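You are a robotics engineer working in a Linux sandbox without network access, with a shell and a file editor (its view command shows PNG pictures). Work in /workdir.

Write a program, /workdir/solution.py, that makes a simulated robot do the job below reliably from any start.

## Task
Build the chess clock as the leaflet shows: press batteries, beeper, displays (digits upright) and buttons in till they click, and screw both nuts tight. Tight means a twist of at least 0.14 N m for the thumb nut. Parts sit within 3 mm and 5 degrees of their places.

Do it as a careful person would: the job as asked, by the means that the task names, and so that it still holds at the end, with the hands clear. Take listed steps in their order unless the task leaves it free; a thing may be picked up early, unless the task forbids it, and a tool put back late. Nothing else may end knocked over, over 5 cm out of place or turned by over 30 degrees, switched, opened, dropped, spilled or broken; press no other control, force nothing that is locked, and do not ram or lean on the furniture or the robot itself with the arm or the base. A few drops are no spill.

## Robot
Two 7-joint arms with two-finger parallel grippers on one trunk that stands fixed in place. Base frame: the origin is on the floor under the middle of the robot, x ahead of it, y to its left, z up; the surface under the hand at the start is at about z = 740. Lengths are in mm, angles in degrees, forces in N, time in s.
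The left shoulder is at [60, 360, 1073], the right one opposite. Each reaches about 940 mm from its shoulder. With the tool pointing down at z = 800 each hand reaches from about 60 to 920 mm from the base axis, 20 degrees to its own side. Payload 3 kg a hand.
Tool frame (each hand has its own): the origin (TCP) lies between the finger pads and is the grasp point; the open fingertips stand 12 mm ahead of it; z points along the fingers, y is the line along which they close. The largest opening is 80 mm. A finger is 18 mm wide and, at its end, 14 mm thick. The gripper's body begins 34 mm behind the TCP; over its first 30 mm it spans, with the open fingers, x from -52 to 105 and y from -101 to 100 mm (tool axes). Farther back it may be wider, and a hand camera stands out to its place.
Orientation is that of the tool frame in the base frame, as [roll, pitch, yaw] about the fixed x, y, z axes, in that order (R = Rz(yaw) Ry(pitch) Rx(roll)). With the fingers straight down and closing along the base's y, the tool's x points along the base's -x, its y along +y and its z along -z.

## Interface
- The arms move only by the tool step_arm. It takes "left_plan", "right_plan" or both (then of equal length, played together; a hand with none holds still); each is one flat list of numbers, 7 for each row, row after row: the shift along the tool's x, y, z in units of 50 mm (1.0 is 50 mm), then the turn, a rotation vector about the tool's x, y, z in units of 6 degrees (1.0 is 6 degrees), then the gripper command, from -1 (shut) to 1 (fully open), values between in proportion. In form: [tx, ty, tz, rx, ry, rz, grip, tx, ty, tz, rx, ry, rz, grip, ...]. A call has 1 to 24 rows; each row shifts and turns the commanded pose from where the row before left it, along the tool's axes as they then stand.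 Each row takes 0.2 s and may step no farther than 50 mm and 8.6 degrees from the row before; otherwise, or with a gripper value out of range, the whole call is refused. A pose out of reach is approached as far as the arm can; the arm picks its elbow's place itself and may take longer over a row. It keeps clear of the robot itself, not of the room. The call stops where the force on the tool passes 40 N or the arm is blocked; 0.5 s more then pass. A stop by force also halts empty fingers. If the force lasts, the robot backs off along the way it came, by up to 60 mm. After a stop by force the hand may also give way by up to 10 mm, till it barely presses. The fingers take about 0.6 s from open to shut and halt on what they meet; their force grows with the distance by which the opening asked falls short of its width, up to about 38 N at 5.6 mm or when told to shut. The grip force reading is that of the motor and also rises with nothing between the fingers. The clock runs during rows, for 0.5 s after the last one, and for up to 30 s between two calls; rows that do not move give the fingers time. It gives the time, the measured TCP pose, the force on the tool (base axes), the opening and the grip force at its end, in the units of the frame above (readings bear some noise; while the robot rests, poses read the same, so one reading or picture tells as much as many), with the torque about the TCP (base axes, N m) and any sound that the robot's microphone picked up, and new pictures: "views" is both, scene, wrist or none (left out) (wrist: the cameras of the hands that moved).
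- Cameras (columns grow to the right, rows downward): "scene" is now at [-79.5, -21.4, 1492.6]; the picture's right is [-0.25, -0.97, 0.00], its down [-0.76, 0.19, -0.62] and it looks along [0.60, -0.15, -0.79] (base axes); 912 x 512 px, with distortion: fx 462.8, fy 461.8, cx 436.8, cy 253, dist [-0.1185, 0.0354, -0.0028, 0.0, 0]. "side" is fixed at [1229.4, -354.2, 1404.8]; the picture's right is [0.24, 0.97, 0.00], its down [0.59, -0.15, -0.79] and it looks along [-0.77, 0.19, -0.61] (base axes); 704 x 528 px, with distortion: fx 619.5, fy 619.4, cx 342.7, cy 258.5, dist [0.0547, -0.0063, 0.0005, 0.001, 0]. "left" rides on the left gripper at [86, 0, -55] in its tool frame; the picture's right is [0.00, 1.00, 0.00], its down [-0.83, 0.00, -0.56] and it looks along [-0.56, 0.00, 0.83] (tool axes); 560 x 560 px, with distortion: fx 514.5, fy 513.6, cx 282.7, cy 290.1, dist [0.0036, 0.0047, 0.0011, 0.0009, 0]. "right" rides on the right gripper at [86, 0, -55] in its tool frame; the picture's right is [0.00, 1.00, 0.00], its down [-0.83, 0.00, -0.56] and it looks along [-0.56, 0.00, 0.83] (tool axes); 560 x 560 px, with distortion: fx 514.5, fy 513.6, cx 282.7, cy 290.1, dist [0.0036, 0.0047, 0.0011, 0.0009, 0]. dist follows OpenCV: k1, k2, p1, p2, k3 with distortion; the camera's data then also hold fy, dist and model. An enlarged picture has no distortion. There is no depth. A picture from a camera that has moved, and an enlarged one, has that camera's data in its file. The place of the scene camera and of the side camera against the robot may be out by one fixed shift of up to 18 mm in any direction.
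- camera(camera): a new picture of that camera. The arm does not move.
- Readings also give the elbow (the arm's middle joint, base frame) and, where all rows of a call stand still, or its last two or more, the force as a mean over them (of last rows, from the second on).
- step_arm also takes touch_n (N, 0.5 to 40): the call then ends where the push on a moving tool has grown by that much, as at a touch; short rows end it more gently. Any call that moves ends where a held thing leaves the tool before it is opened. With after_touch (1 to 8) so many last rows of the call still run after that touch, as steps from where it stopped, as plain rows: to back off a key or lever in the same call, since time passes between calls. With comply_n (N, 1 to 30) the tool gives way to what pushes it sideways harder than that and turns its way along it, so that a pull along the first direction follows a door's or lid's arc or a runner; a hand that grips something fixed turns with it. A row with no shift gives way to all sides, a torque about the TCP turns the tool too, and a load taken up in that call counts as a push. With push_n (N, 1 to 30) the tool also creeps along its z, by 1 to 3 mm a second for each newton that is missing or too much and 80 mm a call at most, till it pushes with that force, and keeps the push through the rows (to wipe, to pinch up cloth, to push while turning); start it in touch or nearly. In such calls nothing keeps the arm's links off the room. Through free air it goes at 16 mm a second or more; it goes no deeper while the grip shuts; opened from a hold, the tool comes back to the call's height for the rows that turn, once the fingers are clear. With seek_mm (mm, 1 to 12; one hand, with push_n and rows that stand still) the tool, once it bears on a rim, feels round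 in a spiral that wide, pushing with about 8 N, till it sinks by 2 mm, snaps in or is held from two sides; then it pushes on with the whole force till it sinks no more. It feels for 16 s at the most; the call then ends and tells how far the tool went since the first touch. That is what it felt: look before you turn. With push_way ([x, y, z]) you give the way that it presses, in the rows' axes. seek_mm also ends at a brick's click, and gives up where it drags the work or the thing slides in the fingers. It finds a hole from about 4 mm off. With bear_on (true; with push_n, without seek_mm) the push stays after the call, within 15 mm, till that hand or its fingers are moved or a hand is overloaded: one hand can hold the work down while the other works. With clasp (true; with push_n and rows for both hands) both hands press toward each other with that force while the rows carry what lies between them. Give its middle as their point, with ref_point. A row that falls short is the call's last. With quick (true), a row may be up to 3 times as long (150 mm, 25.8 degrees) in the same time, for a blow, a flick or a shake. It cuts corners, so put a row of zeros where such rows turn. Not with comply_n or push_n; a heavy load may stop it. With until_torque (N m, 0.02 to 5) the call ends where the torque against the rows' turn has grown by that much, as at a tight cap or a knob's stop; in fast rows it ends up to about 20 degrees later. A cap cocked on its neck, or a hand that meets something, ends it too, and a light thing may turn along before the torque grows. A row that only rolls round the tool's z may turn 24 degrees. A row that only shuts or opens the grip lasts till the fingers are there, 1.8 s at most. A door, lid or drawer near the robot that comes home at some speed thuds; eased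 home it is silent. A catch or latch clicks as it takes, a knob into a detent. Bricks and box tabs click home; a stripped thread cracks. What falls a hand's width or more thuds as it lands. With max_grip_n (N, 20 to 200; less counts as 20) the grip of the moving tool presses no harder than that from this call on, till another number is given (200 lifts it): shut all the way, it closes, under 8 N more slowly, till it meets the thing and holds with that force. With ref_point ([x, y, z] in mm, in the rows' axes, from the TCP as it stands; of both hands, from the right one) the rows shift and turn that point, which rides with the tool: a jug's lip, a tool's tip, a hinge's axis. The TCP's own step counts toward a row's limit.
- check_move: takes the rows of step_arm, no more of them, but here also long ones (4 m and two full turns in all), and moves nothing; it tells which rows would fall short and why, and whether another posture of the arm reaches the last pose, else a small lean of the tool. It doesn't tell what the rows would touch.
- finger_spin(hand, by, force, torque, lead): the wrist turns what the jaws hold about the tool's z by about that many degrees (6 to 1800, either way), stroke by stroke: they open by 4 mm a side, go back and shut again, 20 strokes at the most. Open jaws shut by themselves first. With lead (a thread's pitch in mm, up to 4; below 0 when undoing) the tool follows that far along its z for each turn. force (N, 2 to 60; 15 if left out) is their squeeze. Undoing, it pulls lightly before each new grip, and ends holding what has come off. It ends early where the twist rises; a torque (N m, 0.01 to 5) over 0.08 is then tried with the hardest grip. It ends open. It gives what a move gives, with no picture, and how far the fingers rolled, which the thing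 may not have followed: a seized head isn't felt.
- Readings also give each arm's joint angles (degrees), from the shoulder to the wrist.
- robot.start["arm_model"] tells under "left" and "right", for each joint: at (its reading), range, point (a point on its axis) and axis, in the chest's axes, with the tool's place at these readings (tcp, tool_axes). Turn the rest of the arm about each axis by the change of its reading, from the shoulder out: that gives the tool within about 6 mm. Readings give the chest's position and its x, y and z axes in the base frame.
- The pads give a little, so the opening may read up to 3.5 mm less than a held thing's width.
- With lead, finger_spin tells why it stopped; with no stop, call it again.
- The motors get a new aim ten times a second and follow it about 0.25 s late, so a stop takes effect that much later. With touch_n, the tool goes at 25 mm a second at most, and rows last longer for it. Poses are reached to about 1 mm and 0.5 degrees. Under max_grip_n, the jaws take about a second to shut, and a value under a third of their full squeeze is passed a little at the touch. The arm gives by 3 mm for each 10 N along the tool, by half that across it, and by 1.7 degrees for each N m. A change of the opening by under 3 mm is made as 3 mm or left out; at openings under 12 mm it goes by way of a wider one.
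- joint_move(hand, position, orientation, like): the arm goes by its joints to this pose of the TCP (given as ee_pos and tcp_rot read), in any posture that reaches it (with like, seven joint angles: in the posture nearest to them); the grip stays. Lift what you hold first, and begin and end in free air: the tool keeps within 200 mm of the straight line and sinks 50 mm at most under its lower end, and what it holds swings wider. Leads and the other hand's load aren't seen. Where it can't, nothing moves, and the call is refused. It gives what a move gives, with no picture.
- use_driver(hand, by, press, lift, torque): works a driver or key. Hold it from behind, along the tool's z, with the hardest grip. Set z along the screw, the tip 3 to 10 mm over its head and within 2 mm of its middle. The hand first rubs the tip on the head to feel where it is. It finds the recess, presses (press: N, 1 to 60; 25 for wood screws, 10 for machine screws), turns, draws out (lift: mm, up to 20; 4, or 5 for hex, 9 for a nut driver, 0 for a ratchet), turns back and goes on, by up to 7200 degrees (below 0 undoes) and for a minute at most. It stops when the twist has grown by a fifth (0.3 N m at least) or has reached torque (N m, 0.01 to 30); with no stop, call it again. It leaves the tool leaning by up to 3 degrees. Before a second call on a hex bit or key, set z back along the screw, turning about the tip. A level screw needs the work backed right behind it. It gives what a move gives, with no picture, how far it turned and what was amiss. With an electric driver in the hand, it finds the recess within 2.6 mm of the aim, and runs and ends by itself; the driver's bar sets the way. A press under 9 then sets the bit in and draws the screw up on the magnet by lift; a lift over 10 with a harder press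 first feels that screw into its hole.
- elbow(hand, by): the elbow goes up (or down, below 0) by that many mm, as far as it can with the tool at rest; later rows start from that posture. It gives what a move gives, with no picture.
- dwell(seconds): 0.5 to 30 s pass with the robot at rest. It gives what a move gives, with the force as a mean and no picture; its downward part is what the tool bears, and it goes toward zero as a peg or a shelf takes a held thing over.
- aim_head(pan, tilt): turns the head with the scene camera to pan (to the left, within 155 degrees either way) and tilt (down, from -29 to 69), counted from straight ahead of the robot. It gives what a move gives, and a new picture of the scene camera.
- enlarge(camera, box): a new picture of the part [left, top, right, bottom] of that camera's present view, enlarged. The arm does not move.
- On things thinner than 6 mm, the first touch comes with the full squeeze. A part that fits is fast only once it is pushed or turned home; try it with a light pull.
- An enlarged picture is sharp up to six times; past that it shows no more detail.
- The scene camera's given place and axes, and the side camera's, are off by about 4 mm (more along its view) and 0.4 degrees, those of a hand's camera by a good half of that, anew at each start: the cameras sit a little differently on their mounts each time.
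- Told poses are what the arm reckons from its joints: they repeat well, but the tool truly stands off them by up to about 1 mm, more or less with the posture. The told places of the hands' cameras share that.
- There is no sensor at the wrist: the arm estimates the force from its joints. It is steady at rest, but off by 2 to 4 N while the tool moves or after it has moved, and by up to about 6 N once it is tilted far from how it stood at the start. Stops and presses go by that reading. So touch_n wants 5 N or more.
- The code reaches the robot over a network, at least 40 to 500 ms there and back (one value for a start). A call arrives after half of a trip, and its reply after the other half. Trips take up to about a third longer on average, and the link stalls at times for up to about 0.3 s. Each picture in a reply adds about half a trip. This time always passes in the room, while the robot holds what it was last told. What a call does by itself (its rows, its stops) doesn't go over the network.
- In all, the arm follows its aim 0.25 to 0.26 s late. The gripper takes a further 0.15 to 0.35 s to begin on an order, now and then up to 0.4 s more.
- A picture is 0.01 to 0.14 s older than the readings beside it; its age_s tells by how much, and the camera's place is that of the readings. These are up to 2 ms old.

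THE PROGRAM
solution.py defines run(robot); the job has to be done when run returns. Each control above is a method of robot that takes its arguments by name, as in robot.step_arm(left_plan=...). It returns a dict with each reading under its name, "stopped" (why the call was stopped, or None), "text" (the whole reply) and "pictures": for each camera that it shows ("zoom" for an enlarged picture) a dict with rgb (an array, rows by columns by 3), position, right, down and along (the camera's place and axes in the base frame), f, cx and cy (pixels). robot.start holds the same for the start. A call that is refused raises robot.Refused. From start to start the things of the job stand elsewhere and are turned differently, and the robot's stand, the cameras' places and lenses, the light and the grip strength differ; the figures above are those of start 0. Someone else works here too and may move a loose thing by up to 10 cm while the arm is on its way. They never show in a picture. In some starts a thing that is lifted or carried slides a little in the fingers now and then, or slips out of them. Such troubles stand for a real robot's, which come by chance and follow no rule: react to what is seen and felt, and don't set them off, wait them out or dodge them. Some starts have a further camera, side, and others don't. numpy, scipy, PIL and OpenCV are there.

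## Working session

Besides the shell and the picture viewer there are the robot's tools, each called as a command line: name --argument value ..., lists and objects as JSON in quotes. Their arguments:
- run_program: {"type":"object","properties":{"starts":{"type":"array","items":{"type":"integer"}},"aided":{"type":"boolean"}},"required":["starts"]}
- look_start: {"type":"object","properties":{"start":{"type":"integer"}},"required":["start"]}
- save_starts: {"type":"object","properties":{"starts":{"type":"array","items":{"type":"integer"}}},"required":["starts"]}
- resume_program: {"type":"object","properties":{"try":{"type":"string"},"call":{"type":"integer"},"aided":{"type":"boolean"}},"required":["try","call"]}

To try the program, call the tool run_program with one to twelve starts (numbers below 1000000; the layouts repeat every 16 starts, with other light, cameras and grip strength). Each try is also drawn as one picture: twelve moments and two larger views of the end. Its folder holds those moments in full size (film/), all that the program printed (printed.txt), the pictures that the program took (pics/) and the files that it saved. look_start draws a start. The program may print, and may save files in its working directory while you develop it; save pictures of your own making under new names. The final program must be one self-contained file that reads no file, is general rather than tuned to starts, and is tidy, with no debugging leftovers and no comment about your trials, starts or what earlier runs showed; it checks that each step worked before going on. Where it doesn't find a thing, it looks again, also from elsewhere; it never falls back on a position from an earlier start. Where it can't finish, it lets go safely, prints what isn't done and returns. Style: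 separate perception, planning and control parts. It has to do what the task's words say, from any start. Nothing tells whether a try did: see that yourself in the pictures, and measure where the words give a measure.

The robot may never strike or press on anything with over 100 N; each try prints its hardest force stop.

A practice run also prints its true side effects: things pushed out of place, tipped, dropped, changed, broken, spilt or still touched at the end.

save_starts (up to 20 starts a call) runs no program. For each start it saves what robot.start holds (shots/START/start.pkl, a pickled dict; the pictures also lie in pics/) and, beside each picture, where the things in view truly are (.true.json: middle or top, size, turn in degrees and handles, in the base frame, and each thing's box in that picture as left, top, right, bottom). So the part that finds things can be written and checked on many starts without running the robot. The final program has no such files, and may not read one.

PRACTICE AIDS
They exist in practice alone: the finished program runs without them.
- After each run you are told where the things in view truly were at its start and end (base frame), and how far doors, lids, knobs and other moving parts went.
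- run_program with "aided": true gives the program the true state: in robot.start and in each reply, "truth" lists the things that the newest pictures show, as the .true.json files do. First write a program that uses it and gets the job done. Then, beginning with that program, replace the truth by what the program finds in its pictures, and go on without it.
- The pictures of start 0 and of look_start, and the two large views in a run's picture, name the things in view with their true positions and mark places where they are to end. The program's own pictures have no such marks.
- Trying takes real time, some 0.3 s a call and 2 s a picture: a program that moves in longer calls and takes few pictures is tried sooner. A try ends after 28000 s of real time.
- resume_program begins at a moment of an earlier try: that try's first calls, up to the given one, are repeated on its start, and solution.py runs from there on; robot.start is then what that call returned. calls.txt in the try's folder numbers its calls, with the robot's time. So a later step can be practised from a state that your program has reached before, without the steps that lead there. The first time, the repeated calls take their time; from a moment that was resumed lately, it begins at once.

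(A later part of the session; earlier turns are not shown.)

```bash
cd /workdir; cat src/36_world.py src/62_inspector.py
```

```text
class Thing:
    """Something on the table; doubt is how far (mm) its pose may be out."""

    def __init__(self, kind, pose, doubt=2.0):
        self.kind, self.pose, self.doubt = kind, pose, doubt

    @property
    def centre(self):
        return self.pose(self.kind.middle)

    @property
    def outline(self):
        return self.pose(self.kind.shape.corners)

    @property
    def screen(self):
        return self.kind.shape, self.pose

    def distance(self, points):
        return self.kind.shape.distance(self.pose.inverse()(np.atleast_2d(points)))

    def heights(self, points):
        """How far over the table its top is at each point's place; zero beside it."""
        inverse, down = self.pose.inverse(), -self.pose.R[2:]
        drops = [self.kind.shape.entries(inverse([x, y, TABLE_Z + 100]), down).min() for x, y, _ in points]
        return np.maximum(100 - np.array(drops), 0)


class World:
    """What is known of the table: its outline, the things on it and how far the clock is built."""

    LEAST_SCORE = 0.5

    def __init__(self, hands):
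        self.hands = hands
        self.outline = None
        self.things = []
        self.clock = Thing(CASE, None)      # its kind grows with each part that goes in
        self.seated = {}                    # slot: the part's pose in the case's frame
        self.mishaps = []                   # the picks that have failed

    def of_kind(self, *kinds):
        return [thing for thing in self.things if thing.kind in kinds]

    def others(self, *skipped):
        return [thing for thing in self.things if thing not in skipped]

    def unseen(self, kind):
        """How many things of a kind are neither known on the table, nor held, nor in the clock."""
        held = {hand.load.thing for hand in self.hands if hand.load}
        return kind.count - sum(known.kind is kind for known in [*self.things, *held, *self.seated])

    def mishaps_at(self, thing):
        return [pick for pick in self.mishaps
                if pick.thing.kind is thing.kind and np.linalg.norm(pick.thing.centre - thing.centre) < 10]

    def parts_within(self, pose, margin):
        """The loose parts that reach into the case's outline at that pose, widened by the margin."""
        def intrudes(thing):
            points = pose.inverse()(thing.pose(thing.kind.shape.probes))
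            return (np.abs(points[:, :2]) < CASE.shape.bounds[1][:2] + margin).all(1).any()

        return list(filter(intrudes, self.of_kind(*PARTS)))

    def assembly(self, slots, shape):
        """The shape with the parts of these slots added, in the case's frame."""
        for slot in slots:
            shape.include(slot.kind.shape, self.seated[slot])
        return shape

    def seat(self, slot, pose):
        """Takes a part into the clock's shape, or with no pose out of it again."""
        self.seated[slot] = pose
        if pose is None:
            del self.seated[slot]
        self.clock.kind = Kind("clock", self.assembly(self.seated, case_shape())) if self.seated else CASE

    def floors(self, view, pixel, skipped=None):
        """The heights of the table, trays and large parts on which a thing at this pixel may lie."""
        levels = np.arange(0.0, 60.0, 4.0)
        points = np.array([view.at_height(pixel, TABLE_Z + height + 10) for height in levels])
        trays, parts = np.zeros((2, len(levels)))
        for thing in self.others(skipped):
            if thing.kind in TRAYS:
                trays = np.maximum(trays, np.minimum(thing.heights(points), TRAY_HEIGHT))
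            elif thing.kind.large and thing.kind is not LEAFLET:
                parts = np.maximum(parts, thing.heights(points))
        raised = parts[(parts > 0) & (np.abs(parts - levels) < 4)]
        return TABLE_Z + np.unique(np.r_[trays[:4], raised].round())

    def find_table(self, view):
        colours = ColourMap(view, 3.0)
        blue = (colours.shares[..., COLOURS.index("table")] > 0.5).astype(np.uint8)
        _, labels, stats, _ = cv2.connectedComponentsWithStats(
            cv2.morphologyEx(blue, cv2.MORPH_OPEN, np.ones((3, 3), np.uint8)))
        points = view.at_height(colours.pixels[labels == 1 + stats[1:, 4].argmax()], TABLE_Z)
        self.outline = cv2.convexHull(points[:, :2].astype(np.float32))[:, 0]

    def table_map(self, view, pitch, known=()):
        """A colour map of the table alone, without the view's screens and the known things."""
        colours = ColourMap(view, pitch)
        points = view.at_height(colours.pixels, TABLE_Z + 5)
        for a, b in zip(self.outline, np.roll(self.outline, -1, axis=0)):
            colours.open &= (points[..., :2] - a) @ [a[1] - b[1], b[0] - a[0]] >= 0
        for shape, pose in view.screens:
            colours.strike(shape, pose, margin=5)
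        for thing in known:
            strike_thing(colours, thing)
        return colours

    def find_leaflet(self, view):
        """The leaflet, in a list; as its colour says little, a fit is made at every turn."""
        poses = rest_poses(LEAFLET, LEAFLET.rests[0])
        sightings = [settled(view, LEAFLET, pose)
                     for pixel, _ in self.table_map(view, 3.0).blobs(LEAFLET.shape.colour, 12000)
                     for _, pose in stencil_matches(view, LEAFLET, pixel, TABLE_Z, 220, poses)]
        return [Thing(LEAFLET, found.pose, 8.0) for found in best_of(sightings, 1, self.LEAST_SCORE)]

    def sightings(self, colours, kind, colour):
        """The best sightings of a kind at each patch of that colour."""
        least_area = 0.06 * kind.span ** 2 / (1 + 2 * (kind is ROCKER))
        for pixel, size in colours.blobs(colour, least_area):
            reach = max(0.3 * kind.span, min(size / 2, kind.span) - 0.2 * kind.span)
            for floor in self.floors(colours.view, pixel):
                yield best_near(colours.view, kind, pixel, floor, reach)

    def find(self, colours, kind):
        """Adds the unseen things of a kind that show in what the colour map leaves open."""
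        for colour in kind.colours:
            sightings = self.sightings(colours, kind, colour) if self.unseen(kind) > 0 else ()
            for found in best_of(sightings, self.unseen(kind), self.LEAST_SCORE - 0.1 * kind.large):
                thing = self.clock if kind is self.clock.kind else Thing(kind, found.pose)
                thing.pose, thing.doubt = found.pose, 2.0
                self.things.append(thing)
                strike_thing(colours, thing)

    def survey(self, wide, close):
        """Finds everything anew in a wide and a close picture of the whole table."""
        self.find_table(wide)
        self.things = self.find_leaflet(wide) or self.of_kind(LEAFLET)
        colours = self.table_map(close, 1.3, self.things)
        for kind in [*TRAYS, self.clock.kind]:
            self.find(colours, kind)
        if self.clock.pose and self.unseen(self.clock.kind) > 0:
            self.things.append(self.clock)  # hidden for now, as under a part that fell on it
        for kind in PARTS:
            self.find(colours, kind)

    def discover(self, view):
        """Adds the things that have been unseen so far and show in this view."""
        kinds = [kind for kind in (self.clock.kind, *PARTS) if self.unseen(kind) > 0]
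        colours = self.table_map(view, 1.3, self.things) if kinds else None
        for kind in kinds:
            self.find(colours, kind)

    def sight(self, view, thing, reach):
        """The thing's best sighting near where it is believed to be, if that is good enough."""
        pixel = view.project(thing.centre)
        rivals = [settled(view, thing.kind, thing.pose)]
        if reach:
            rivals += [best_near(view, thing.kind, pixel, floor, reach) for floor in self.floors(view, pixel, thing)]
        return next(iter(best_of(rivals, 1, self.LEAST_SCORE - 0.1)), None)

    def measured(self, views, thing):
        """A thing's pose from several views: flat on its floor, unless they speak against it."""
        kind, shape = thing.kind, thing.kind.shape
        rough = fit(views, shape, thing.pose, [8, 8, 8, ASKEW, ASKEW, 10], stages_for(kind))
        free = best_refined(views, shape, [thing.pose, rough], [2, 2, 2, 1 + kind.sway, 1 + kind.sway, 3])
        free = right_way_round(views, kind, free)
        flat = refine(views, shape, grounded(kind, free), [1.5, 1.5, 0.4, 0.05, 0.05, 2])
        return flat if edge_support(views, shape, flat) > 0.93 * edge_support(views, shape, free) else free

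    def tracked(self, views):
        """The clock's pose, which may have been pushed or turned a little since it was last seen."""
        kind, pose, spread = self.clock.kind, self.clock.pose, [2, 2, 0.4, 0.05, 0.05, 2]
        rough = fit(views, kind.shape, pose, resting_spread(kind, kind.sway), stages_for(kind))
        pose = best_refined(views, kind.shape, [grounded(CASE, pose), grounded(CASE, rough)], spread)
        if edge_support(views, kind.shape, pose) < 0.45:
            found = best_near(views[0], kind, views[0].project(self.clock.centre), TABLE_Z, 50)
            if found:
                return best_refined(views, kind.shape, [pose, grounded(CASE, found.pose)], spread)
        return pose

    def sits(self, views, slot):
        """Whether the part that counts as seated is in its place, or in its guides just over it."""
        shape, place = slot.kind.shape, self.clock.pose @ self.seated[slot]
        rest = self.assembly([other for other in self.seated if other is not slot], case_shape())
        views = [view.screened([(rest, self.clock.pose)]) for view in views]
        guesses = [place.lifted(share * slot.catch) for share in (0, 0.5, 1)]
        pose = best_refined(views, shape, guesses, [1, 1, 1.5, 1.5, 1.5, 1])
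        offset = pose.offset_from(place)
        return (edge_support(views, shape, pose) > 0.3 and np.linalg.norm(offset[:2]) < 2.2 and offset[2] < slot.catch
                and (slot.kind.round or np.linalg.norm(offset[3:]) < 3))

    def guided_frame(self, views, base):
        """The case's frame, shifted by as much as the part of that kind sits off its place."""
        if base is CASE:
            return self.clock.pose
        guides = self.assembly([slot for slot in self.seated if base in (slot.kind, slot.base)], Shape("red", 2.0))
        views = [view.screened([(CASE.shape, self.clock.pose)]) for view in views]
        return refine(views, guides, self.clock.pose, [0.6, 0.6, 0.3, 0.1, 0.1, 0.4])


def grounded(kind, pose):
    """The nearest pose in which a thing lies flat on the table or on a tray."""
    upward, height = kind.rolled(pose).R[2], pose.p[2] - TABLE_Z
    rest = min(kind.rests, key=lambda rest: angle_between(rest.R[2], upward) + abs(rest.p[2] - height) / 10)
    floor = TABLE_Z + TRAY_HEIGHT * (height - rest.p[2] > TRAY_HEIGHT / 2)
    axis = 2 if 1 < rest.tilt < 179 else 0
    return flat_pose([*pose.p[:2], floor], heading(pose.R[:, axis]) - heading(rest.R[:, axis])) @ rest


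def best_refined(views, shape, guesses, spread):
    poses = [refine(views, shape, guess, spread) for guess in guesses]
    return max(poses, key=lambda pose: edge_support(views, shape, pose))


def right_way_round(views, kind, pose):
    """Of a pose and its twin, the one that the thing's marks speak for."""
    def evidence(pose):
        if kind is BUTTON:
            return groove_depth(views, pose)
        return np.mean([mark_support(view, kind.shape, pose) for view in views])

    if kind.twin is None:
        return pose
    return max((refine(views, kind.shape, rival, [1, 1, 1, 1, 1, 2]) for rival in (pose, pose @ kind.twin)), key=evidence)


def groove_depth(views, pose):
    """How much darker than its surroundings the line is where a button's groove should be."""
    depths = []
    for view in views:
        facing = heading(pose.inverse()(view.camera.p))
        band = [[6.5 * level(facing + angle) + (GROOVE_Z + z) * Z_AXIS for angle in range(-40, 41, 8)]
                for z in np.arange(-2.5, 2.55, 0.1)]
        profile = tints(sample(view.smooth, view.project(pose(band))))[..., 2].mean(1)
        depths.append(((profile[:-12] + profile[12:]) / 2 - profile[6:-6]).max())
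    return float(np.mean(depths))


def held_pose(view, shape, gripped):
    """A thing's pose in the fingers, from a view in the tool frame, and whether it has slid there."""
    firm = refine([view], shape, gripped, [0.8, 0.4, 0.4, 0.3, 0.8, 0.3])
    slid = best_refined([view], shape, [gripped.lifted(sag) for sag in (-4, 0, 4)], [2.5, 0.4, 2.5, 0.3, 5, 0.3])
    if edge_support([view], shape, slid) > 1.15 * edge_support([view], shape, firm) + 0.03:
        return slid, True
    return firm, False


def strike_thing(colours, thing):
    if thing.kind is LEAFLET:
        colours.strike(*thing.screen, margin=6)
    else:
        colours.strike(*thing.screen, ("wood", "red", "green") if thing.kind.large else ())


def best_of(sightings, count, least):
    """The best so many of the sightings that are good enough and lie apart."""
    kept = []
    for sighting in sorted(filter(None, sightings), key=lambda sighting: -sighting.score):
        apart = all(np.linalg.norm(sighting.spot - other.spot) > 11 for other in kept)
        if sighting.score >= least and apart:
            kept.append(sighting)
    return kept[:count]


class Inspector:
    """Takes the cameras to where they are needed and keeps the world up to date."""

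    HEAD_AIM = {"pan": -6, "tilt": 47}
    WORK_AREA = np.array(list(itertools.product((330, 1000), (-740, 620), [TABLE_Z])))
    STANCES = [(0, 25, 300), (0, 0, 200), (-75, 0, 220), (75, 0, 220), (-40, 20, 220), (40, 20, 220), (0, 38, 200)]
    LEAST_SUPPORT = 0.2

    def __init__(self, crew):
        self.crew, self.link, self.world = crew, crew.link, crew.world
        self.head_correction = Pose()

    def head_views(self):
        """A wide picture of the scene camera, and a close one of the table made of enlarged parts."""
        self.crew.park(*self.crew.arms)
        wide = View(self.link.call("aim_head", **self.HEAD_AIM)["pictures"]["scene"], self.head_correction)
        pixels = wide.project(self.WORK_AREA).clip(0, wide.size)
        low, high, size = pixels.min(0), pixels.max(0), np.round(wide.size * 0.28)
        starts = [np.linspace(a, b - step, int((b - a) / (step - 12)) + 1) for a, b, step in zip(low, high, size)]
        boxes = [np.r_[corner, corner + size].astype(int).tolist() for corner in map(np.round, itertools.product(*starts))]
        tiles = [self.link.call("enlarge", camera="scene", box=box)["pictures"]["zoom"] for box in boxes]
        return wide, View(stitched(tiles), self.head_correction, wide.palette)

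    def survey(self):
        """Finds everything anew; returns the scene camera's views."""
        views = self.head_views()
        self.world.survey(*views)
        self.search(self.world.clock.kind)
        return views

    def search(self, kind):
        """Goes over the table with the hand cameras till a thing of that kind is known."""
        points = [np.array([x, y, TABLE_Z]) for y in (0, 220, 440, -220, -440) for x in (480, 740)]
        if self.world.clock.pose:
            points.insert(0, self.world.clock.centre)
        while not self.world.of_kind(kind):
            if not points:
                raise Setback(f"no {kind.name} is to be seen")
            vantage = self.crew.planner().vantage(points.pop(0))
            if vantage:
                vantage.arm.opening = 80
                self.crew.travel(vantage.arm, vantage.pose, leeway=np.inf)
                self.world.discover(vantage.arm.photograph())

    def begin(self):
        """Finds everything, and with it the errors of the scene camera and of one hand's camera."""
        world = self.world
        wide, close = self.survey()
        seen = world.clock.pose
        self.calibrate_hand(self.crew.planner().nearest_arm(seen.p))
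        shift = world.clock.pose.p - seen.p
        close.camera = close.camera.shifted(shift)
        targets = [(CASE.shape, world.clock.pose, [0.2, 0.2, 0.2, 0.05, 0.05, 0.05])]
        targets += [(thing.kind.shape, thing.pose.shifted(shift), [10, 10, 0.3, 0.1, 0.1, 3])
                    for thing in world.of_kind(COVER, *TRAYS)]
        correction, _ = calibrate([close], targets, 12)
        if np.linalg.norm(correction.p) > 35:
            raise Setback("the cameras do not agree on where the case is")
        self.head_correction = correction
        for view in (wide, close):
            view.camera = view.told @ correction
        world.survey(wide, close)

    def calibrate_hand(self, arm):
        """Finds the hand camera's error from pictures of the case from many sides."""
        clock, views = self.world.clock, []
        for yaw, lean, distance in self.STANCES:
            outward = clock.centre - arm.kinematics.shoulder
            pose = viewing_pose(arm, clock.centre, heading(outward) + yaw, lean, distance)
            poses = (pose.shifted(-back * level(heading(outward))) for back in (0, 30, 60))
            pose = next((pose for pose in poses if self.crew.planner().stance(arm, pose, 80) < 12), None)
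            if pose:
                self.crew.travel(arm, pose, leeway=np.inf)
                views.append(arm.photograph())
                if len(views) == 1:
                    self.resight(views[0], clock, 40)
        if len(views) < 3:
            raise Setback(f"the {arm.name} hand cannot get a good look at the case")
        target = clock.kind.shape, grounded(CASE, clock.pose), [10, 10, 0.05, 0.03, 0.03, 10]
        correction, (pose,) = calibrate(views, [target], 3)
        if min(edge_support([view], clock.kind.shape, pose) for view in views) < 0.3:
            raise Setback("the pictures of the case do not agree")
        arm.correction, arm.calibrated, clock.pose, clock.doubt = correction, True, pose, 0.5

    def resight(self, view, thing, reach):
        sighting = self.world.sight(view, thing, reach)
        if sighting is None:
            raise Setback(f"the {thing.kind.name} is not where it was")
        thing.pose = sighting.pose

    def pictures(self, arm, poses, points, margin):
        views = []
        for pose in poses:
            arm.move(pose, leeway=np.inf)
            views.append(arm.photograph(points, margin))
        return views

    def confirm(self, views, kind, pose, failure):
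        if edge_support(views, kind.shape, pose) < self.LEAST_SUPPORT:
            raise Setback(f"the {kind.name} {failure}")
        return pose

    def look_over(self, arm, thing):
        """Finds a thing and its neighbours anew from some way off, and measures it from two sides."""
        world = self.world
        view = arm.photograph(thing.outline, 70)
        self.resight(view, thing, 12 + 0.05 * thing.kind.span)
        for other in world.others(thing, *world.of_kind(LEAFLET)):
            if other.distance(thing.centre)[0] < 70 and view.shows(other.pose(other.kind.shape.points)).mean() > 0.25:
                sighting = world.sight(view, other, 0)
                if sighting:
                    other.pose, other.doubt = sighting.pose, 0.5
        world.discover(view)
        views = self.pictures(arm, self.crew.planner().both_sides(arm, arm.aim), thing.outline, 10)
        thing.pose = self.confirm(views, thing.kind, world.measured(views, thing), "is not where it was")
        thing.doubt = 0.5

    def look_closely(self, arm, thing):
        """Measures a thing once more, from just above it."""
        views = [arm.photograph(thing.outline, 8)]
        pose = refine(views, thing.kind.shape, thing.pose, [1, 1, 0.25, 0.2, 0.2, 1])
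        thing.pose = self.confirm(views, thing.kind, pose, "is not where it was")

    def check_load(self, arm):
        """Measures how a thing sits in the fingers."""
        load = arm.load
        view = arm.photograph((arm.pose @ load.pose)(load.kind.shape.corners), 8)
        view.camera, view.screens = arm.mount, arm.screens(Pose())[:1]
        pose, slid = held_pose(view, load.kind.shape, load.gripped)
        self.confirm([view], load.kind, pose, "does not sit in the fingers as it did")
        load.pose = load.kind.rolled(pose, Z_AXIS)
        if slid:
            load.gripped = load.pose

    def look_across(self, taker, giver):
        """The pose of the giver's load as the taker's camera sees it, which also reads a display's face."""
        load, believed = giver.load, giver.pose @ giver.load.pose
        sides = [taker.aim.shifted(taker.aim.R[:, 1] * shift) for shift in (35, -35, 0)]
        views = [view.screened(giver.screens(giver.pose)[:1])
                 for view in self.pictures(taker, sides, believed(load.kind.shape.corners), 10)]
        pose = refine(views, load.kind.shape, believed, [1.5, 1.5, 1.5, 0.7, 0.7, 0.7])
        if load.kind is DISPLAY and right_way_round(views, DISPLAY, pose).R[:, 0] @ pose.R[:, 0] < 0:
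            load.gripped, load.pose, pose = (turned @ DISPLAY.twin for turned in (load.gripped, load.pose, pose))
        return self.confirm(views, load.kind, pose, f"does not show in the {giver.name} hand")

    def find_clock(self, arm, earlier=()):
        """Measures the clock in a new picture and the earlier ones; returns them all."""
        clock = self.world.clock
        views = [*earlier, arm.photograph(clock.outline, 15)]
        clock.pose = self.confirm(views, clock.kind, self.world.tracked(views), "is not where it was")
        return views

    def check_seat(self, slot):
        """Looks from two sides whether a part that was let go of sits in its place."""
        clock = self.world.clock
        arm = self.crew.bring_over(clock.pose(slot.top + 85 * Z_AXIS), 80, 0)
        views = self.pictures(arm, self.crew.planner().both_sides(arm, arm.aim), clock.outline, 15)
        clock.pose = self.confirm(views, clock.kind, self.world.tracked(views), "is not where it was")
        return self.world.sits(views, slot)
```

```bash
cd /workdir; cat src/50_kin.py src/52_grasps.py src/54_planner.py
```

```text
# ======================================================================================
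# Planning: reach, clearance and the choice of grasps
# ======================================================================================


WRIST = np.array([0.0, 0.0, -207.0])        # in the tool frame


def wrist_bottom(tool):
    """How low the wrist's joints may hang with the tool at that pose."""
    return tool(WRIST)[2] - 145 * np.sin(np.radians(tool.tilt))


class Kinematics:
    """One arm's joints, from the robot's own description of them."""

    EASY = np.array([0.0, 25.0, 0.0, 110.0, 0.0, 50.0, -45.0])
    STIFFNESS = np.array([0.25, 0.2, 1.0, 0.2, 0.3, 0.2, 0.1])

    def __init__(self, model, chest):
        self.rest = np.array(model["at"], float)
        self.limits = np.array(model["range"], float)
        self.points = chest(model["point"])
        self.axes = unit(model["axis"]) @ chest.R.T
        self.tool = chest @ Pose(model["tcp"], unit(model["tool_axes"]).T)
        self.shoulder = self.points[0]
        self.efforts = {}

    def chain(self, joints):
        """Points on the joint axes, the axes and the tool's pose."""
        moved, points, axes = Pose(), [], []
        for point, axis, rot in zip(self.points, self.axes,
                                    turn(self.axes * (joints - self.rest)[:, None])):
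            points.append(moved(point))
            axes.append(moved.R @ axis)
            moved = moved @ Pose(point - rot @ point, rot)
        return np.array(points), np.array(axes), moved @ self.tool

    def strain(self, joints):
        """How awkward a posture is: far from the easy one, near a limit, or stretched out."""
        room = np.minimum(joints - self.limits[:, 0], self.limits[:, 1] - joints)
        return float(np.linalg.norm(self.STIFFNESS * (joints - self.EASY))
                     + 2 * np.maximum(25 - room, 0).sum() + 2 * max(60 - joints[3], 0))

    def settle(self, target, seed, bias=None, margin=7.0):
        """Joints that reach target, found from seed and drawn towards bias; None if it fails."""
        low, high = self.limits[:, 0] + margin, self.limits[:, 1] - margin
        low[3] = max(low[3], 36.0)
        bias = self.EASY if bias is None else bias
        joints = np.clip(seed, low, high)
        for step in range(40):
            points, axes, tool = self.chain(joints)
            miss = target.offset_from(tool) * [1, 1, 1, 4, 4, 4]
            slopes = np.vstack([np.radians(np.cross(axes, tool.p - points)).T, 4 * axes.T])
            pull = (0.05 * self.STIFFNESS) ** 2
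            change, free = np.zeros(7), np.ones(7, bool)
            for _ in range(3):
                part = slopes[:, free]
                change[:] = 0
                change[free] = np.linalg.solve(
                    part.T @ part + np.diag(pull[free] + 0.002 + 1e-3 * np.linalg.norm(miss)),
                    part.T @ miss + (pull * (bias - joints))[free])
                stuck = ((joints <= low) & (change < 0)) | ((joints >= high) & (change > 0))
                if not stuck.any():
                    break
                free &= ~stuck
            change *= min(1.0, 30 / max(np.abs(change).max(), 1e-9))
            joints = np.clip(joints + change, low, high)
            if np.abs(change).max() < 0.3:
                break
        miss = target.offset_from(self.chain(joints)[2])
        return joints if np.linalg.norm(miss[:3]) < 1.5 and np.linalg.norm(miss[3:]) < 1 else None

    def posture(self, target):
        """The least awkward joints for a tool pose, or None where it is out of reach."""
        wrist = target(WRIST)
        if np.linalg.norm(wrist - self.shoulder) > 810:
            return None
        seed = self.EASY.copy()
        seed[0] = heading(wrist - self.shoulder) * self.axes[0, 2]
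        _, axes, tool = self.chain(seed)
        tipped = shortest_turn(tool.R[:, 2], target.R[:, 2])
        roll = turn_of(target.R @ (tipped @ tool.R).T) @ (tipped @ axes[6])
        found = []
        for last in seed[6] + roll + np.array([-360.0, 0.0, 360.0]):
            if self.limits[6, 0] - 50 < last < self.limits[6, 1] + 50:
                found.append(self.settle(target, np.r_[seed[:6], last]))
        return min((joints for joints in found if joints is not None), key=self.strain, default=None)

    def effort(self, target):
        """The cost of reaching a tool pose; endless where it is out of reach."""
        key = tuple(np.round(np.r_[target.p / 4, target.R[:, 1:].ravel() * 20]).astype(int))
        if key not in self.efforts:
            joints = self.posture(target)
            self.efforts[key] = np.inf if joints is None else self.strain(joints) / 10
        return self.efforts[key]


class Grasp:
    """The tool's pose in a part's frame, the part's width between the pads, and a cost."""

    def __init__(self, pose, width, cost=0.0):
        self.pose, self.width, self.cost = pose, width, cost


def pinches(site, inward, across, width, depths, cost=0.0):
    """Grasps that close along across, with the fingertips at each depth inward of the site."""
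    grasps = []
    for (rank, depth), lean, sign in itertools.product(enumerate(depths), (0, -12, 12, -24, 24), (1, -1)):
        axes = np.c_[np.cross(sign * across, inward), sign * across, inward] @ turn([0, lean, 0])
        reach = (depth - 9 * abs(np.sin(np.radians(lean)))) / np.cos(np.radians(lean))
        if reach > 2:
            pose = Pose(site, axes).advanced(reach - FINGERTIP)
            grasps.append(Grasp(pose, width, cost + 1.5 * rank + abs(lean) / 6))
    return grasps


def from_above(x, y, z, across, width, depths, cost=0.0):
    return pinches([x, y, z], -Z_AXIS, across, width, depths, cost)


def from_end(z, inward, width, depths):
    """Along a round part's axis."""
    return [grasp for angle in range(0, 180, 15)
            for grasp in pinches([0, 0, z], inward * Z_AXIS, level(angle), width, depths)]


def from_side(z, width, depths, cost=0.0):
    """On the flanks of a round part that lies with its x down."""
    return pinches([0, 0, z], X_AXIS, Y_AXIS, width, depths, cost)


def by_ends(z, length, depths):
    """On the two ends of a round part that lies with its x down."""
    return [grasp for y in (0, -4, 4)
            for grasp in pinches([0, y, z], X_AXIS, Z_AXIS, length, depths, 2 + abs(y) / 2)]


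def display_grasps():
    """From the front; and, for one that has fallen over, from the back and from either edge."""
    grasps = from_above(0, 0, 14, X_AXIS, 58, [10, 7]) + pinches([0, 0, 0], Z_AXIS, X_AXIS, 58, [9], 2)
    grasps += from_above(0, 0, 14, Y_AXIS, 24, [6.2, 10])
    for side in (-1, 1):
        grasps += from_above(side * 12, 0, 14, Y_AXIS, 24, [6.2, 10], 4)
        grasps += pinches([side * 15, 0, 0], Z_AXIS, Y_AXIS, 24, [10, 7])
        grasps += pinches([0, side * 12, 3], -side * Y_AXIS, X_AXIS, 58, [14])
        grasps += pinches([0, side * 12, 7], -side * Y_AXIS, Z_AXIS, 14, [10])
    return grasps


def rocker_grasps():
    """Beside the axle; best with the axle on the camera's side of the fingers."""
    grasps = [grasp for x in (-20, 20) for grasp in from_above(x, 0, 5, Y_AXIS, 10, [7])]
    return [Grasp(grasp.pose, grasp.width, grasp.cost + 8 * (grasp.pose.inverse().p[0] < 0)) for grasp in grasps]


def plunger_grasps():
    return from_end(37, -1, 22, [11]) + from_end(0, 1, 8, [14]) + from_side(12, 8, [4, 2.5])


GRASPS = {
    CASE: [*from_above(0, -48.5, 26, Y_AXIS, 3, [13]),
           *(grasp for side in (-1, 1) for grasp in from_above(side * 35, 48.5, 26, Y_AXIS, 3, [13], 4)),
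           *(grasp for side in (-1, 1) for grasp in from_above(side * 83.5, 30, 26, X_AXIS, 3, [13], 8))],
    BEEPER: from_end(15, -1, 16, [9.5, 7.5]) + from_end(0, 1, 16, [6]) + from_side(-2.5, 16, [6]),
    BATTERY: [*(grasp for z in (0, -10, 10) for grasp in from_side(z, 14.5, [4, 5.5, 2.5], abs(z) / 3)),
              *by_ends(0, 50, [5.5, 3])],
    BOARD: from_above(0, 12, 14, X_AXIS, 16, [8]) + from_above(0, 12, 14, Y_AXIS, 24, [9], 0.5),
    DISPLAY: display_grasps(),
    BUTTON: [*from_end(22, -1, 13, [7.3]), *from_end(0, 1, 13, [10]), *from_side(2.5, 13, [5, 3]),
             *from_side(11, 13, [5, 3], 1), *by_ends(11, 22, [5.5, 3])],
    ROCKER: rocker_grasps(),
    COVER: [*(grasp for x in (0, -25, 25) for grasp in from_above(x, 34, 28, Y_AXIS, 24, [11], abs(x) / 10)),
            *from_above(0, -2, 15, X_AXIS, 23.6, [11], 2)],
    NUT: [*from_end(14, -1, 19.8, [7.5, 5, 4]), *from_end(0, 1, 19.8, [7.5]), *from_side(-1.5, 19.8, [6]),
          *from_side(9, 19.8, [6], 1), *by_ends(7, 14, [6])],
    WHITE_PLUNGER: plunger_grasps(),
    BLACK_PLUNGER: plunger_grasps(),
}
TURNABLE = (BEEPER, DISPLAY, BUTTON, NUT, WHITE_PLUNGER, BLACK_PLUNGER)      # by passing from hand to hand


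class Load:
    """A thing between the pads, with its pose in the tool frame as it was gripped and as last seen."""

    def __init__(self, thing, pose, width):
        self.thing, self.kind, self.width = thing, thing.kind, width
        self.gripped = self.pose = thing.kind.rolled(pose, Z_AXIS)

    def tool_for(self, pose):
        """The tool's pose that puts the thing at that pose."""
        return pose @ self.pose.inverse()


FAR_APART = 12.0


def gap_between(one, other):
    """The distance between two (shape, pose) pairs, up to FAR_APART; below zero where they overlap."""
    gap = FAR_APART
    for (shape, pose), (solid, solid_pose) in ((one, other), (other, one)):
        points = (solid_pose.inverse() @ pose)(shape.probes)
        low, high = solid.bounds
        points = points[((points > low - gap) & (points < high + gap)).all(1)]
        if len(points):
            gap = min(gap, solid.distance(points).min())
    return gap


def crowding(gap):
    return np.inf if gap < 0.4 else max(12 / (gap + 0.6) - 1, 0)


def viewing_pose(arm, point, yaw, lean, distance):
    """The tool pose that puts the point in the middle of the hand camera's picture."""
    axes = tool_axes(yaw, lean)
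    return Pose(np.asarray(point, float) - axes @ arm.mount([0, 0, distance]), axes)


class Choice:
    """An option of the planner, with its cost."""

    def __init__(self, cost, **details):
        self.cost = cost
        vars(self).update(details)


def cheapest(choices):
    return min((choice for choice in choices if choice and choice.cost < np.inf),
               key=lambda choice: choice.cost, default=None)


class Planner:
    """Chooses grasps and poses by clearance and reach; it holds for the world as it now is."""

    DETOUR = 20.0                           # the cost of having to set a part down on the way

    def __init__(self, world, arms, lenient=False):
        self.world, self.arms, self.lenient = world, arms, lenient
        self.placements = {}

    def other(self, arm):
        return next(other for other in self.arms if other is not arm)

    def nearest_arm(self, point):
        return min(self.arms, key=lambda arm: np.linalg.norm(point - arm.kinematics.shoulder))

    def slots_in_reach(self):
        places = self.world.clock.pose([slot.pose.p for slot in SLOTS])
        return all(np.linalg.norm((place - self.nearest_arm(place).kinematics.shoulder)[:2]) < 765 for place in places)

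    def crowding_of(self, body, skipped=()):
        """The cost of a (shape, pose) pair's nearness to the table and to what lies on it."""
        shape, pose = body
        points = pose(shape.probes)
        if points[:, 2].min() < TABLE_Z + 0.6:
            return np.inf
        cost, low, high = 0.0, points.min(0) - 30, points.max(0) + 30
        for thing in self.world.others(*skipped):
            outline = thing.outline
            if (outline.max(0) > low).all() and (outline.min(0) < high).all():
                doubt = 0.0 if self.lenient and thing.kind is not LEAFLET else thing.doubt
                gap = gap_between(body, (thing.kind.shape, thing.pose.lifted(-doubt)))
                cost += crowding(gap if gap == FAR_APART else gap - doubt)
        return min(cost, 60.0) if self.lenient else cost

    def reach(self, arm, tool):
        """The cost of an arm's posture, and of its being far over on the other arm's side."""
        return arm.kinematics.effort(tool) + max(-arm.side * tool.p[1] - 150, 0) / 20

    def stance(self, arm, tool, opening, skipped=()):
        """The cost of having the hand at that pose."""
        cost = self.crowding_of((hand_shape(opening), tool), skipped)
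        return cost + self.reach(arm, tool) if cost < np.inf else cost

    def repetition(self, arm, thing, tool):
        """The cost of trying what has failed before."""
        return sum(5 + 3 * (pick.arm is arm) + 6 * (np.linalg.norm(tool.offset_from(pick.tool)) < 20)
                   for pick in self.world.mishaps_at(thing))

    def placement(self, arm, load, slot):
        """The best pose in the case's frame in which the arm can put its load into the slot."""
        key = arm.name, slot.name, tuple(np.round(np.r_[load.pose.p, load.pose.R.ravel()], 2) + 0.0)
        if key not in self.placements:
            clock, options = self.world.clock, []
            for pose in slot.variants:
                tool = load.tool_for(pose)
                if angle_between(tool.R[:, 2], -Z_AXIS) < (4 if slot.kind is NUT else 30):
                    cost = crowding(gap_between((hand_shape(load.width + 3), tool), (clock.kind.shape, Pose())))
                    if cost < np.inf:
                        cost += self.stance(arm, clock.pose @ tool, load.width + 3, [clock, load.thing])
                    options.append(Choice(cost, pose=pose))
            self.placements[key] = cheapest(options)
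        return self.placements[key]

    def taking(self, giver, load):
        """The grasp by which the other hand can take a part from its top, in a posture that its wrist allows."""
        top, options = load.pose.R[:, 2], []
        if load.kind not in TURNABLE or top[0] > 0.3 or top[2] < -0.3:
            return None
        for grasp in GRASPS[load.kind]:
            tool = load.pose @ grasp.pose
            crosswise = not load.kind.round and giver.side * tool.R[1, 0] < -0.99
            if grasp.pose.R[2, 2] < -0.999 and (tool.R[1, 1] < -0.99 or crosswise):
                gap = gap_between((hand_shape(load.width), Pose()), (hand_shape(grasp.width + 8 * crosswise), tool))
                options.append(Choice(grasp.cost + crowding(gap - 0.5), grasp=grasp, tool=tool))
        return cheapest(options)

    def meeting(self, giver):
        """Where the giver is to hold out its load."""
        taking = self.taking(giver, giver.load)
        lean = -angle_between(taking.tool.R[:, 2], Z_AXIS) / 2
        options = []
        for x, height in itertools.product((560, 500, 620), (130, 170)):
            tool = Pose([x, 0, TABLE_Z + height], tool_axes(-90 * giver.side, lean))
            tool = tool.lifted(max(TABLE_Z + 100 - wrist_bottom(tool), 0))
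            options.append(Choice(height / 40 + self.stance(giver, tool, 30)
                                  + self.stance(self.other(giver), tool @ taking.tool, 30)
                                  + self.stance(self.other(giver), (tool @ taking.tool).advanced(-80), 30), tool=tool))
        return cheapest(options)

    def onward(self, arm, load, slot):
        """The cost of getting a load from the hand into the slot."""
        direct = self.placement(arm, load, slot)
        if direct:
            return min(direct.cost, self.DETOUR)
        taking = self.taking(arm, load)
        if taking:
            taken = Load(load.thing, taking.grasp.pose.inverse(), taking.grasp.width)
            placement = self.placement(self.other(arm), taken, slot)
            return min(taking.cost + (placement.cost if placement else np.inf), self.DETOUR)
        return self.DETOUR + 5

    def pick(self, thing, slot=None, arms=None):
        """The best arm, grasp and opening for a thing that is bound for the slot, if for any."""
        best = None
        pose = thing.kind.rolled(thing.pose)
        for grasp in sorted(GRASPS[thing.kind], key=lambda grasp: grasp.cost):
            if best and grasp.cost + 2 > best.cost:
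                break
            tool = pose @ grasp.pose
            if angle_between(tool.R[:, 2], -Z_AXIS) > 36:
                continue
            opened = cheapest(Choice(extra + self.crowding_of((hand_shape(grasp.width + spare), tool), [thing]),
                                     opening=grasp.width + spare) for spare, extra in ((8, 0), (4.5, 2)))
            for arm in (arms or self.arms) if opened else ():
                cost = grasp.cost + opened.cost + self.reach(arm, tool) + self.repetition(arm, thing, tool)
                if cost < (best.cost if best else np.inf):
                    load = Load(thing, grasp.pose.inverse(), grasp.width)
                    cost += self.onward(arm, load, slot) if slot else 0
                    best = cheapest([best, Choice(cost, thing=thing, arm=arm, grasp=grasp, tool=tool, opening=opened.opening)])
        return best

    def upright_at(self, point, opening, yaw, arms=None):
        """The handiest arm and pose, with the fingers down and square to the yaw, at a point."""
        poses = [Pose(point, tool_axes(yaw + quarter)) for quarter in range(0, 360, 90)]
        return cheapest(Choice(self.stance(arm, pose, opening) + np.linalg.norm(pose.offset_from(arm.aim)) / 60,
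                               arm=arm, pose=pose) for arm in arms or self.arms for pose in poses)

    def vantage(self, point):
        """An arm and a pose from which its camera looks as steeply as may be down at a point."""
        options = []
        for arm, yaw, lean in itertools.product(self.arms, (0, -90, 90), (34, 20, 5)):
            pose = viewing_pose(arm, point, heading(point - arm.kinematics.shoulder) + yaw, lean, 320)
            options.append(Choice(self.stance(arm, pose, 80) - lean / 4, arm=arm, pose=pose))
        return cheapest(options)

    def way_out(self, arm, thing):
        """The shift that takes a thing best away from its neighbours and towards the arm."""
        def cost(shift):
            return sum(self.crowding_of((thing.kind.shape, thing.pose.shifted(share * shift).lifted(3)), [thing])
                       for share in (0.3, 1)) + np.linalg.norm(thing.centre + shift - arm.kinematics.shoulder) / 20

        return min((25 * level(angle) for angle in range(0, 360, 30)), key=cost)

    def overhead(self, arm, pose):
        """The pose, raised over all that lies about and drawn back from the leaflet."""
        points = pose(hand_shape(80).probes)
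        if arm.load:
            points = np.vstack([points, (pose @ arm.load.pose)(arm.load.kind.shape.corners)])
        skyline = max((thing.outline[:, 2].max() for thing in self.world.things if thing.kind is not LEAFLET),
                      default=TABLE_Z + 150)
        pose = pose.lifted(max(max(skyline, TABLE_Z + 50) + 20 - min(points[:, 2].min(), wrist_bottom(pose)), 0))
        for leaflet in self.world.of_kind(LEAFLET):
            normal = leaflet.pose.R[:, 2]
            ahead = (pose.p - leaflet.pose.p) @ normal
            pose = pose.shifted(unit(normal * [1, 1, 0]) * max(125 - ahead, 0) / np.linalg.norm(normal[:2]))
        return pose

    def route(self, arm, goal, joints):
        """Poses that lead over everything to the goal, turning the way that the joints allow."""
        start, end = self.overhead(arm, arm.aim), self.overhead(arm, goal)
        count = int(np.abs(joints - arm.joints).max() / 30) + 1
        between = [Pose(start.towards(end, share).p, arm.kinematics.chain(arm.joints + (joints - arm.joints) * share)[2].R)
                   for share in np.arange(1, count) / count]
        return [arm.aim.lifted(start.p[2] - arm.aim.p[2]), start, *(self.overhead(arm, pose) for pose in between),
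                end, goal.lifted(end.p[2] - goal.p[2]), goal]

    def lookout(self, arm, tool, backs):
        """A free pose at one of these distances back from the tool's; near the trunk it leans in from farther out."""
        across = level(heading(tool.p - arm.kinematics.shoulder) + 90)
        poses = (Pose(tool.p, turn(lean * across) @ tool.R).advanced(-back) for lean in (0, 12, 24) for back in backs)
        return next((pose for pose in poses if self.stance(arm, pose, 40) < 25), None)

    def both_sides(self, arm, pose):
        """Free poses to either side of this one, for pictures that give depth."""
        sides = [pose.shifted(pose.R[:, 1] * shift) for shift in (50, -50)]
        return [side if self.stance(arm, side, 80) < 25 else pose for side in sides]

    def clock_lookout(self, arm, tool, point):
        """A pose near the tool's from which the camera sees much of the clock past the load."""
        clock, options = self.world.clock, []
        points = clock.pose(clock.kind.shape.points[::3])
        weights = np.exp(-np.linalg.norm(points - point, axis=1) / 80)
        for back, x, y in itertools.product((90, 130), (0, -45, -90), (0, -60, 60)):
            pose = (tool @ Pose([x, y, 0])).lifted(back)
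            seen = weights @ arm.preview(pose).shows(points) / weights.sum()
            options.append(Choice(np.linalg.norm(pose.p - tool.p) / 60 - 10 * seen, pose=pose))
        for option in sorted(options, key=lambda option: option.cost):
            if self.stance(arm, option.pose, 40) < 25:
                return option.pose
        return None


class FloorPlan:
    """The table from above, as a grid, for finding room on it."""

    PITCH, ORIGIN, SIZE = 5.0, np.array([300.0, -750.0]), (130, 300)
    ELBOW_ROOM = 30                         # to be kept free of parts round the case

    def __init__(self, world, arms):
        self.world = world
        self.places = self.ORIGIN + self.PITCH * np.stack(np.indices(self.SIZE), -1)
        self.shoulders = {arm.name: arm.kinematics.shoulder[:2] for arm in arms}

    def covered(self, outlines):
        mask = np.zeros(self.SIZE, np.uint8)
        for outline in outlines:
            cells = np.round((outline[:, :2] - self.ORIGIN) / self.PITCH).astype(np.int32)
            cv2.fillConvexPoly(mask, cv2.convexHull(np.ascontiguousarray(cells[:, ::-1])), 1)
        return mask

    def room(self, outlines, footprint):
        """For each place, the gap that a footprint there leaves to the outlines and the table's edge."""
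        free = self.covered([self.world.outline]) & (1 - self.covered(outlines))
        distance = cv2.distanceTransform(free, cv2.DIST_L2, 5) * self.PITCH
        kernel = self.covered([footprint[:, :2] + self.ORIGIN + 22 * self.PITCH])[:45, :45]
        kernel[22, 22] = 1
        return cv2.erode(distance, kernel)

    def stretch(self, names, points):
        """For each place, how far points that go with it lie beyond the easy reach of these arms."""
        spans = [np.linalg.norm(self.places + point[:2] - self.shoulders[name], axis=-1)
                 for name in names for point in points]
        return np.max([np.maximum(span - 745, 400 - span) for span in spans], axis=0).clip(0)

    def best_places(self, costs, poses, count):
        """The cheapest few poses, given a map of costs for each pose about the origin."""
        costs = np.array(costs)[:, ::2, ::2]
        order = np.unravel_index(np.argsort(costs, axis=None)[:count], costs.shape)
        return [poses[index].shifted([*self.places[2 * row, 2 * column], TABLE_Z])
                for index, row, column in zip(*order) if costs[index, row, column] < np.inf]

    def spots(self, arm, thing, rest, kept_free=()):
        """Good poses in which the arm might set a thing down, the best first."""
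        outlines = [other.outline for other in self.world.others(thing)] + list(kept_free)
        poses, costs = [], []
        for yaw in range(0, 360, 30):
            poses.append(flat_pose([0, 0, 0], yaw) @ rest)
            room = self.room(outlines, poses[-1](thing.kind.shape.corners))
            costs.append(np.where(room < 10, np.inf, np.maximum(40 - room, 0)) + abs(wrap(yaw - 90, 180)) / 20
                         + self.stretch([arm.name], np.zeros((1, 3))) + self.stretch(self.shoulders, np.zeros((1, 3))) / 30
                         + np.linalg.norm(self.places - thing.pose.p[:2], axis=-1) / 100)
        return self.best_places(costs, poses, 400)

    def site(self):
        """Where the case had best stand: within reach of both arms, with little to clear away."""
        clock = self.world.clock
        small = [thing for thing in self.world.of_kind(*PARTS) if thing.kind.span < 100]
        fixed = [thing.outline for thing in self.world.others(clock, *small)]
        poses, costs = [], []
        for change in range(-90, 91, 15):
            poses.append(flat_pose([0, 0, 0], clock.pose.yaw + change))
            footprint = poses[-1](CASE.shape.corners)
            room = self.room(fixed, footprint)
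            cost = np.where(room < 10, np.inf, np.maximum(20 - room, 0)) + abs(change) / 15
            cost += self.stretch(self.shoulders, poses[-1]([slot.pose.p for slot in SLOTS]))
            cost += np.linalg.norm(self.places - clock.pose.p[:2], axis=-1) / 50
            costs.append(cost + sum(8 * (self.room([thing.outline], footprint) < self.ELBOW_ROOM) for thing in small))
        return self.best_places(costs, poses, 1)
```

```bash
cd /workdir; cat src/64_handler.py; cat src/*.py | awk 'length>120{print NR": "length}' | wc -l; python -m pyflakes --version 2>&1; python -m pycodestyle --version 2>&1 | tail -1
```

```text
class Handler:
    """Picks things up, passes them from hand to hand and sets them down."""

    def __init__(self, crew, inspector):
        self.crew, self.inspector, self.world = crew, inspector, crew.world

    def look_from(self, pick, backs):
        pose = self.crew.planner().lookout(pick.arm, pick.tool, backs)
        if pose is None:
            raise Setback(f"there is no room to look at the {pick.thing.kind.name}")
        self.crew.travel(pick.arm, pose)

    def pick_up(self, things, slot=None):
        """Lifts the handiest of the things, with a grasp chosen at close sight; returns the arm."""
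        planner = self.crew.planner(lenient=True)
        pick = cheapest(planner.pick(thing, slot) for thing in things)
        if pick is None:
            raise Setback(f"the {things[0].kind.name} is out of reach")
        arm, thing = pick.arm, pick.thing
        try:
            arm.opening = 80
            self.look_from(pick, (150, 120, 90))
            self.inspector.look_over(arm, thing)
            pick = self.crew.planner().pick(thing, slot, [arm]) or self.hemmed_in(arm, thing)
            self.look_from(pick, (65, 80, 100))
            self.inspector.look_closely(arm, thing)
            tool = thing.kind.rolled(thing.pose) @ pick.grasp.pose
            arm.opening = pick.opening
            self.reach_in(arm, tool, 22)
            self.grip(arm, thing, pick.grasp, tool)
        except Setback:
            self.world.mishaps.append(pick)
            raise
        self.world.things.remove(thing)
        arm.move(arm.aim.advanced(-30), shift=10)
        return arm

    def hemmed_in(self, arm, thing):
        """Gives a pick up; from the second time on, it first draws the thing out with the fingertips."""
        planner = self.crew.planner(lenient=True)
        top = np.r_[thing.centre[:2], thing.outline[:, 2].max() + FINGERTIP + 12]
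        over = planner.upright_at(top, 0, thing.pose.yaw, [arm])
        if over and self.world.mishaps_at(thing):
            arm.opening = 0
            self.crew.travel(arm, over.pose)
            if arm.feel(-18 * Z_AXIS, 5):
                arm.play(arm.rows_along([arm.aim.shifted(planner.way_out(arm, thing))], 3), push_n=4)
            arm.move(arm.pose.lifted(30), shift=10)
        raise Setback(f"there is no room for the fingers round the {thing.kind.name}")

    def reach_in(self, arm, tool, depth):
        """Brings the open fingers round a thing, giving way if they meet anything."""
        arm.glide(tool.advanced(-depth), tool.R[:, 2])
        if arm.feel(tool.R[:, 2] * depth, 9, 5) and np.linalg.norm(arm.pose.p - tool.p) > 1.5:
            arm.move(arm.pose.advanced(-depth - 10), shift=10)
            raise Setback(f"the {arm.name} fingers met something")

    def grip(self, arm, thing, grasp, tool):
        """Shuts the fingers; the pads square the thing, but what the tool is off along them remains."""
        arm.set_opening(0)
        if not -3.6 < arm.width - grasp.width < 1.5:
            width = arm.width
            arm.set_opening(max(width, grasp.width) + 5)
            arm.move(arm.aim.advanced(-40), shift=10)
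            raise Setback(f"the fingers closed to {width:.1f} mm on the {thing.kind.name}")
        error = (tool.inverse() @ arm.pose).offset_from(Pose()) * [1, 0, 1, 0, 1, 0]
        arm.load = Load(thing, (grasp.pose @ Pose().nudged(error)).inverse(), grasp.width)

    def release(self, arm, spare=4.0):
        """Opens the fingers and draws them off."""
        arm.set_opening((arm.load or arm).width + spare)
        arm.load = None
        arm.move(arm.aim.advanced(-25), shift=6, leeway=np.inf)

    def hand_over(self, giver):
        """Passes a part to the other hand, which takes it from its top."""
        planner, load = self.crew.planner(), giver.load
        taker, meeting = planner.other(giver), planner.meeting(giver)
        if meeting is None:
            raise Setback("there is no room for the hands to meet")
        self.crew.travel(giver, meeting.tool)
        self.inspector.check_load(giver)
        taker.opening = 80
        self.crew.travel(taker, (giver.pose @ self.taking(giver).tool).advanced(-70), alone=False)
        seen = self.inspector.look_across(taker, giver)
        grasp = self.taking(giver).grasp
        taker.opening = grasp.width + 8
        self.reach_in(taker, seen @ grasp.pose, 14)
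        self.grip(taker, load.thing, grasp, seen @ grasp.pose)
        self.release(giver, 8)
        giver.move(giver.aim.advanced(-50))
        return taker

    def taking(self, giver):
        taking = self.crew.planner().taking(giver, giver.load)
        if taking is None:
            raise Setback(f"the {giver.load.kind.name} has slid in the fingers")
        return taking

    def set_down(self, arm, poses):
        """Puts the load down at the first of these poses that the hand can get to."""
        load, planner = arm.load, self.crew.planner()
        pose = next((pose for pose in poses if planner.stance(arm, load.tool_for(pose).lifted(3), load.width + 6) < 25), None)
        if pose is None:
            raise Setback(f"there is no room to put the {load.kind.name} down")
        self.crew.travel(arm, load.tool_for(pose).lifted(60))
        with contextlib.suppress(Setback):
            self.inspector.check_load(arm)
        tool = load.tool_for(pose)
        arm.move(tool.lifted(35), shift=12)
        for _ in range(2):
            if arm.height_over(tool) > 1.5:
                arm.feel(-(arm.height_over(tool) + 3) * Z_AXIS, 6, 3)
        load.thing.pose, load.thing.doubt = pose, 2.0
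        self.world.things.append(load.thing)
        self.release(arm, 6)

    def put_aside(self, arm, kept_free=()):
        load = arm.load
        rest = min(load.kind.rests, key=lambda rest: load.tool_for(rest).R[2, 2] + rest.p[2] / 1000)
        self.set_down(arm, FloorPlan(self.world, self.crew.arms).spots(arm, load.thing, rest, kept_free))


8
python3.13: No module named pyflakes
python3.13: No module named pycodestyle
```

```bash
cd /workdir; cat > dev/unused.py <<'E'
import ast,re,glob,collections
src=''.join(open(f).read() for f in sorted(glob.glob('/workdir/src/*.py')))
tree=ast.parse(src)
words=collections.Counter()
for n in ast.walk(tree):
    if isinstance(n,ast.Name) and isinstance(n.ctx,ast.Load): words[n.id]+=1
    if isinstance(n,ast.Attribute) and isinstance(n.ctx,ast.Load): words[n.attr]+=1
for n in ast.walk(tree):
    if isinstance(n,(ast.FunctionDef,ast.ClassDef)) and not words[n.name] and not n.name.startswith('__'): print('def',n.name)
    if isinstance(n,ast.Attribute) and isinstance(n.ctx,ast.Store) and not words[n.attr]: print('attr',n.attr)
    if isinstance(n,ast.Name) and isinstance(n.ctx,ast.Store) and not words[n.id] and n.id!='_': print('name',n.id)
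    if isinstance(n,ast.Import):
        for a in n.names:
            if not words[a.asname or a.name]: print('import',a.name)
    if isinstance(n,ast.FunctionDef):
        loads={m.id for m in ast.walk(n) if isinstance(m,ast.Name) and isinstance(m.ctx,ast.Load)}
        for a in n.args.args:
            if a.arg not in loads and a.arg!='self': print('arg',n.name,a.arg)
        for m in ast.walk(n):
            if isinstance(m,ast.Name) and isinstance(m.ctx,ast.Store) and m.id not in loads and m.id!='_': print('local',n.name,m.id)
        if n.end_lineno-n.lineno>32: print('long',n.name,n.end_lineno-n.lineno)
for f in sorted(glob.glob('/workdir/src/*.py')):
    for i,l in enumerate(open(f),1):
        if len(l)>121: print(f[-16:],i,l.rstrip())
E
python dev/unused.py; for f in src/*.py; do echo "$f: $(tail -c 3 $f | xxd -p)"; done
```

```text
long calibrate 36
local settle step
/src/20_shape.py 100                 boxes.append((np.array([[x, y, low], [x, y, high]]) + np.outer([-0.8, 0.8], [radius, radius, 0]), colour))
r/src/30_view.py 237         blurred = np.max([np.roll(table, step, 1) * np.exp(-0.5 * (step * pitch / blur) ** 2) for step in range(-9, 10)], 0)
/src/36_world.py 227     return max((refine(views, kind.shape, rival, [1, 1, 1, 1, 1, 2]) for rival in (pose, pose @ kind.twin)), key=evidence)
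rc/54_planner.py 157                     best = cheapest([best, Choice(cost, thing=thing, arm=arm, grasp=grasp, tool=tool, opening=opened.opening)])
rc/54_planner.py 200         between = [Pose(start.towards(end, share).p, arm.kinematics.chain(arm.joints + (joints - arm.joints) * share)[2].R)
rc/54_planner.py 278                          + self.stretch([arm.name], np.zeros((1, 3))) + self.stretch(self.shoulders, np.zeros((1, 3))) / 30
/62_inspector.py 20         boxes = [np.r_[corner, corner + size].astype(int).tolist() for corner in map(np.round, itertools.product(*starts))]
rc/64_handler.py 103         pose = next((pose for pose in poses if planner.stance(arm, load.tool_for(pose).lifted(3), load.width + 6) < 25), None)
src/00_head.py: 
src/10_geometry.py: 
src/20_shape.py: 
src/25_parts.py: 
src/26_kinds.py: 
src/27_slots.py: 
src/28_palette.py: 
src/30_view.py: 
src/32_search.py: 
src/34_calibrate.py: 
src/36_world.py: 
src/50_kin.py: 
src/52_grasps.py: 
src/54_planner.py: 
src/60_control.py: 
src/62_inspector.py: 
src/64_handler.py: 
src/66_fitter.py: 
src/70_job.py: bash: xxd: command not found
bash: xxd: command not found
bash: xxd: command not found
bash: xxd: command not found
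bash: xxd: command not found
bash: xxd: command not found
bash: xxd: command not found
bash: xxd: command not found
bash: xxd: command not found
bash: xxd: command not found
bash: xxd: command not found
bash: xxd: command not found
bash: xxd: command not found
bash: xxd: command not found
bash: xxd: command not found
bash: xxd: command not found
bash: xxd: command not found
bash: xxd: command not found
bash: xxd: command not found
```

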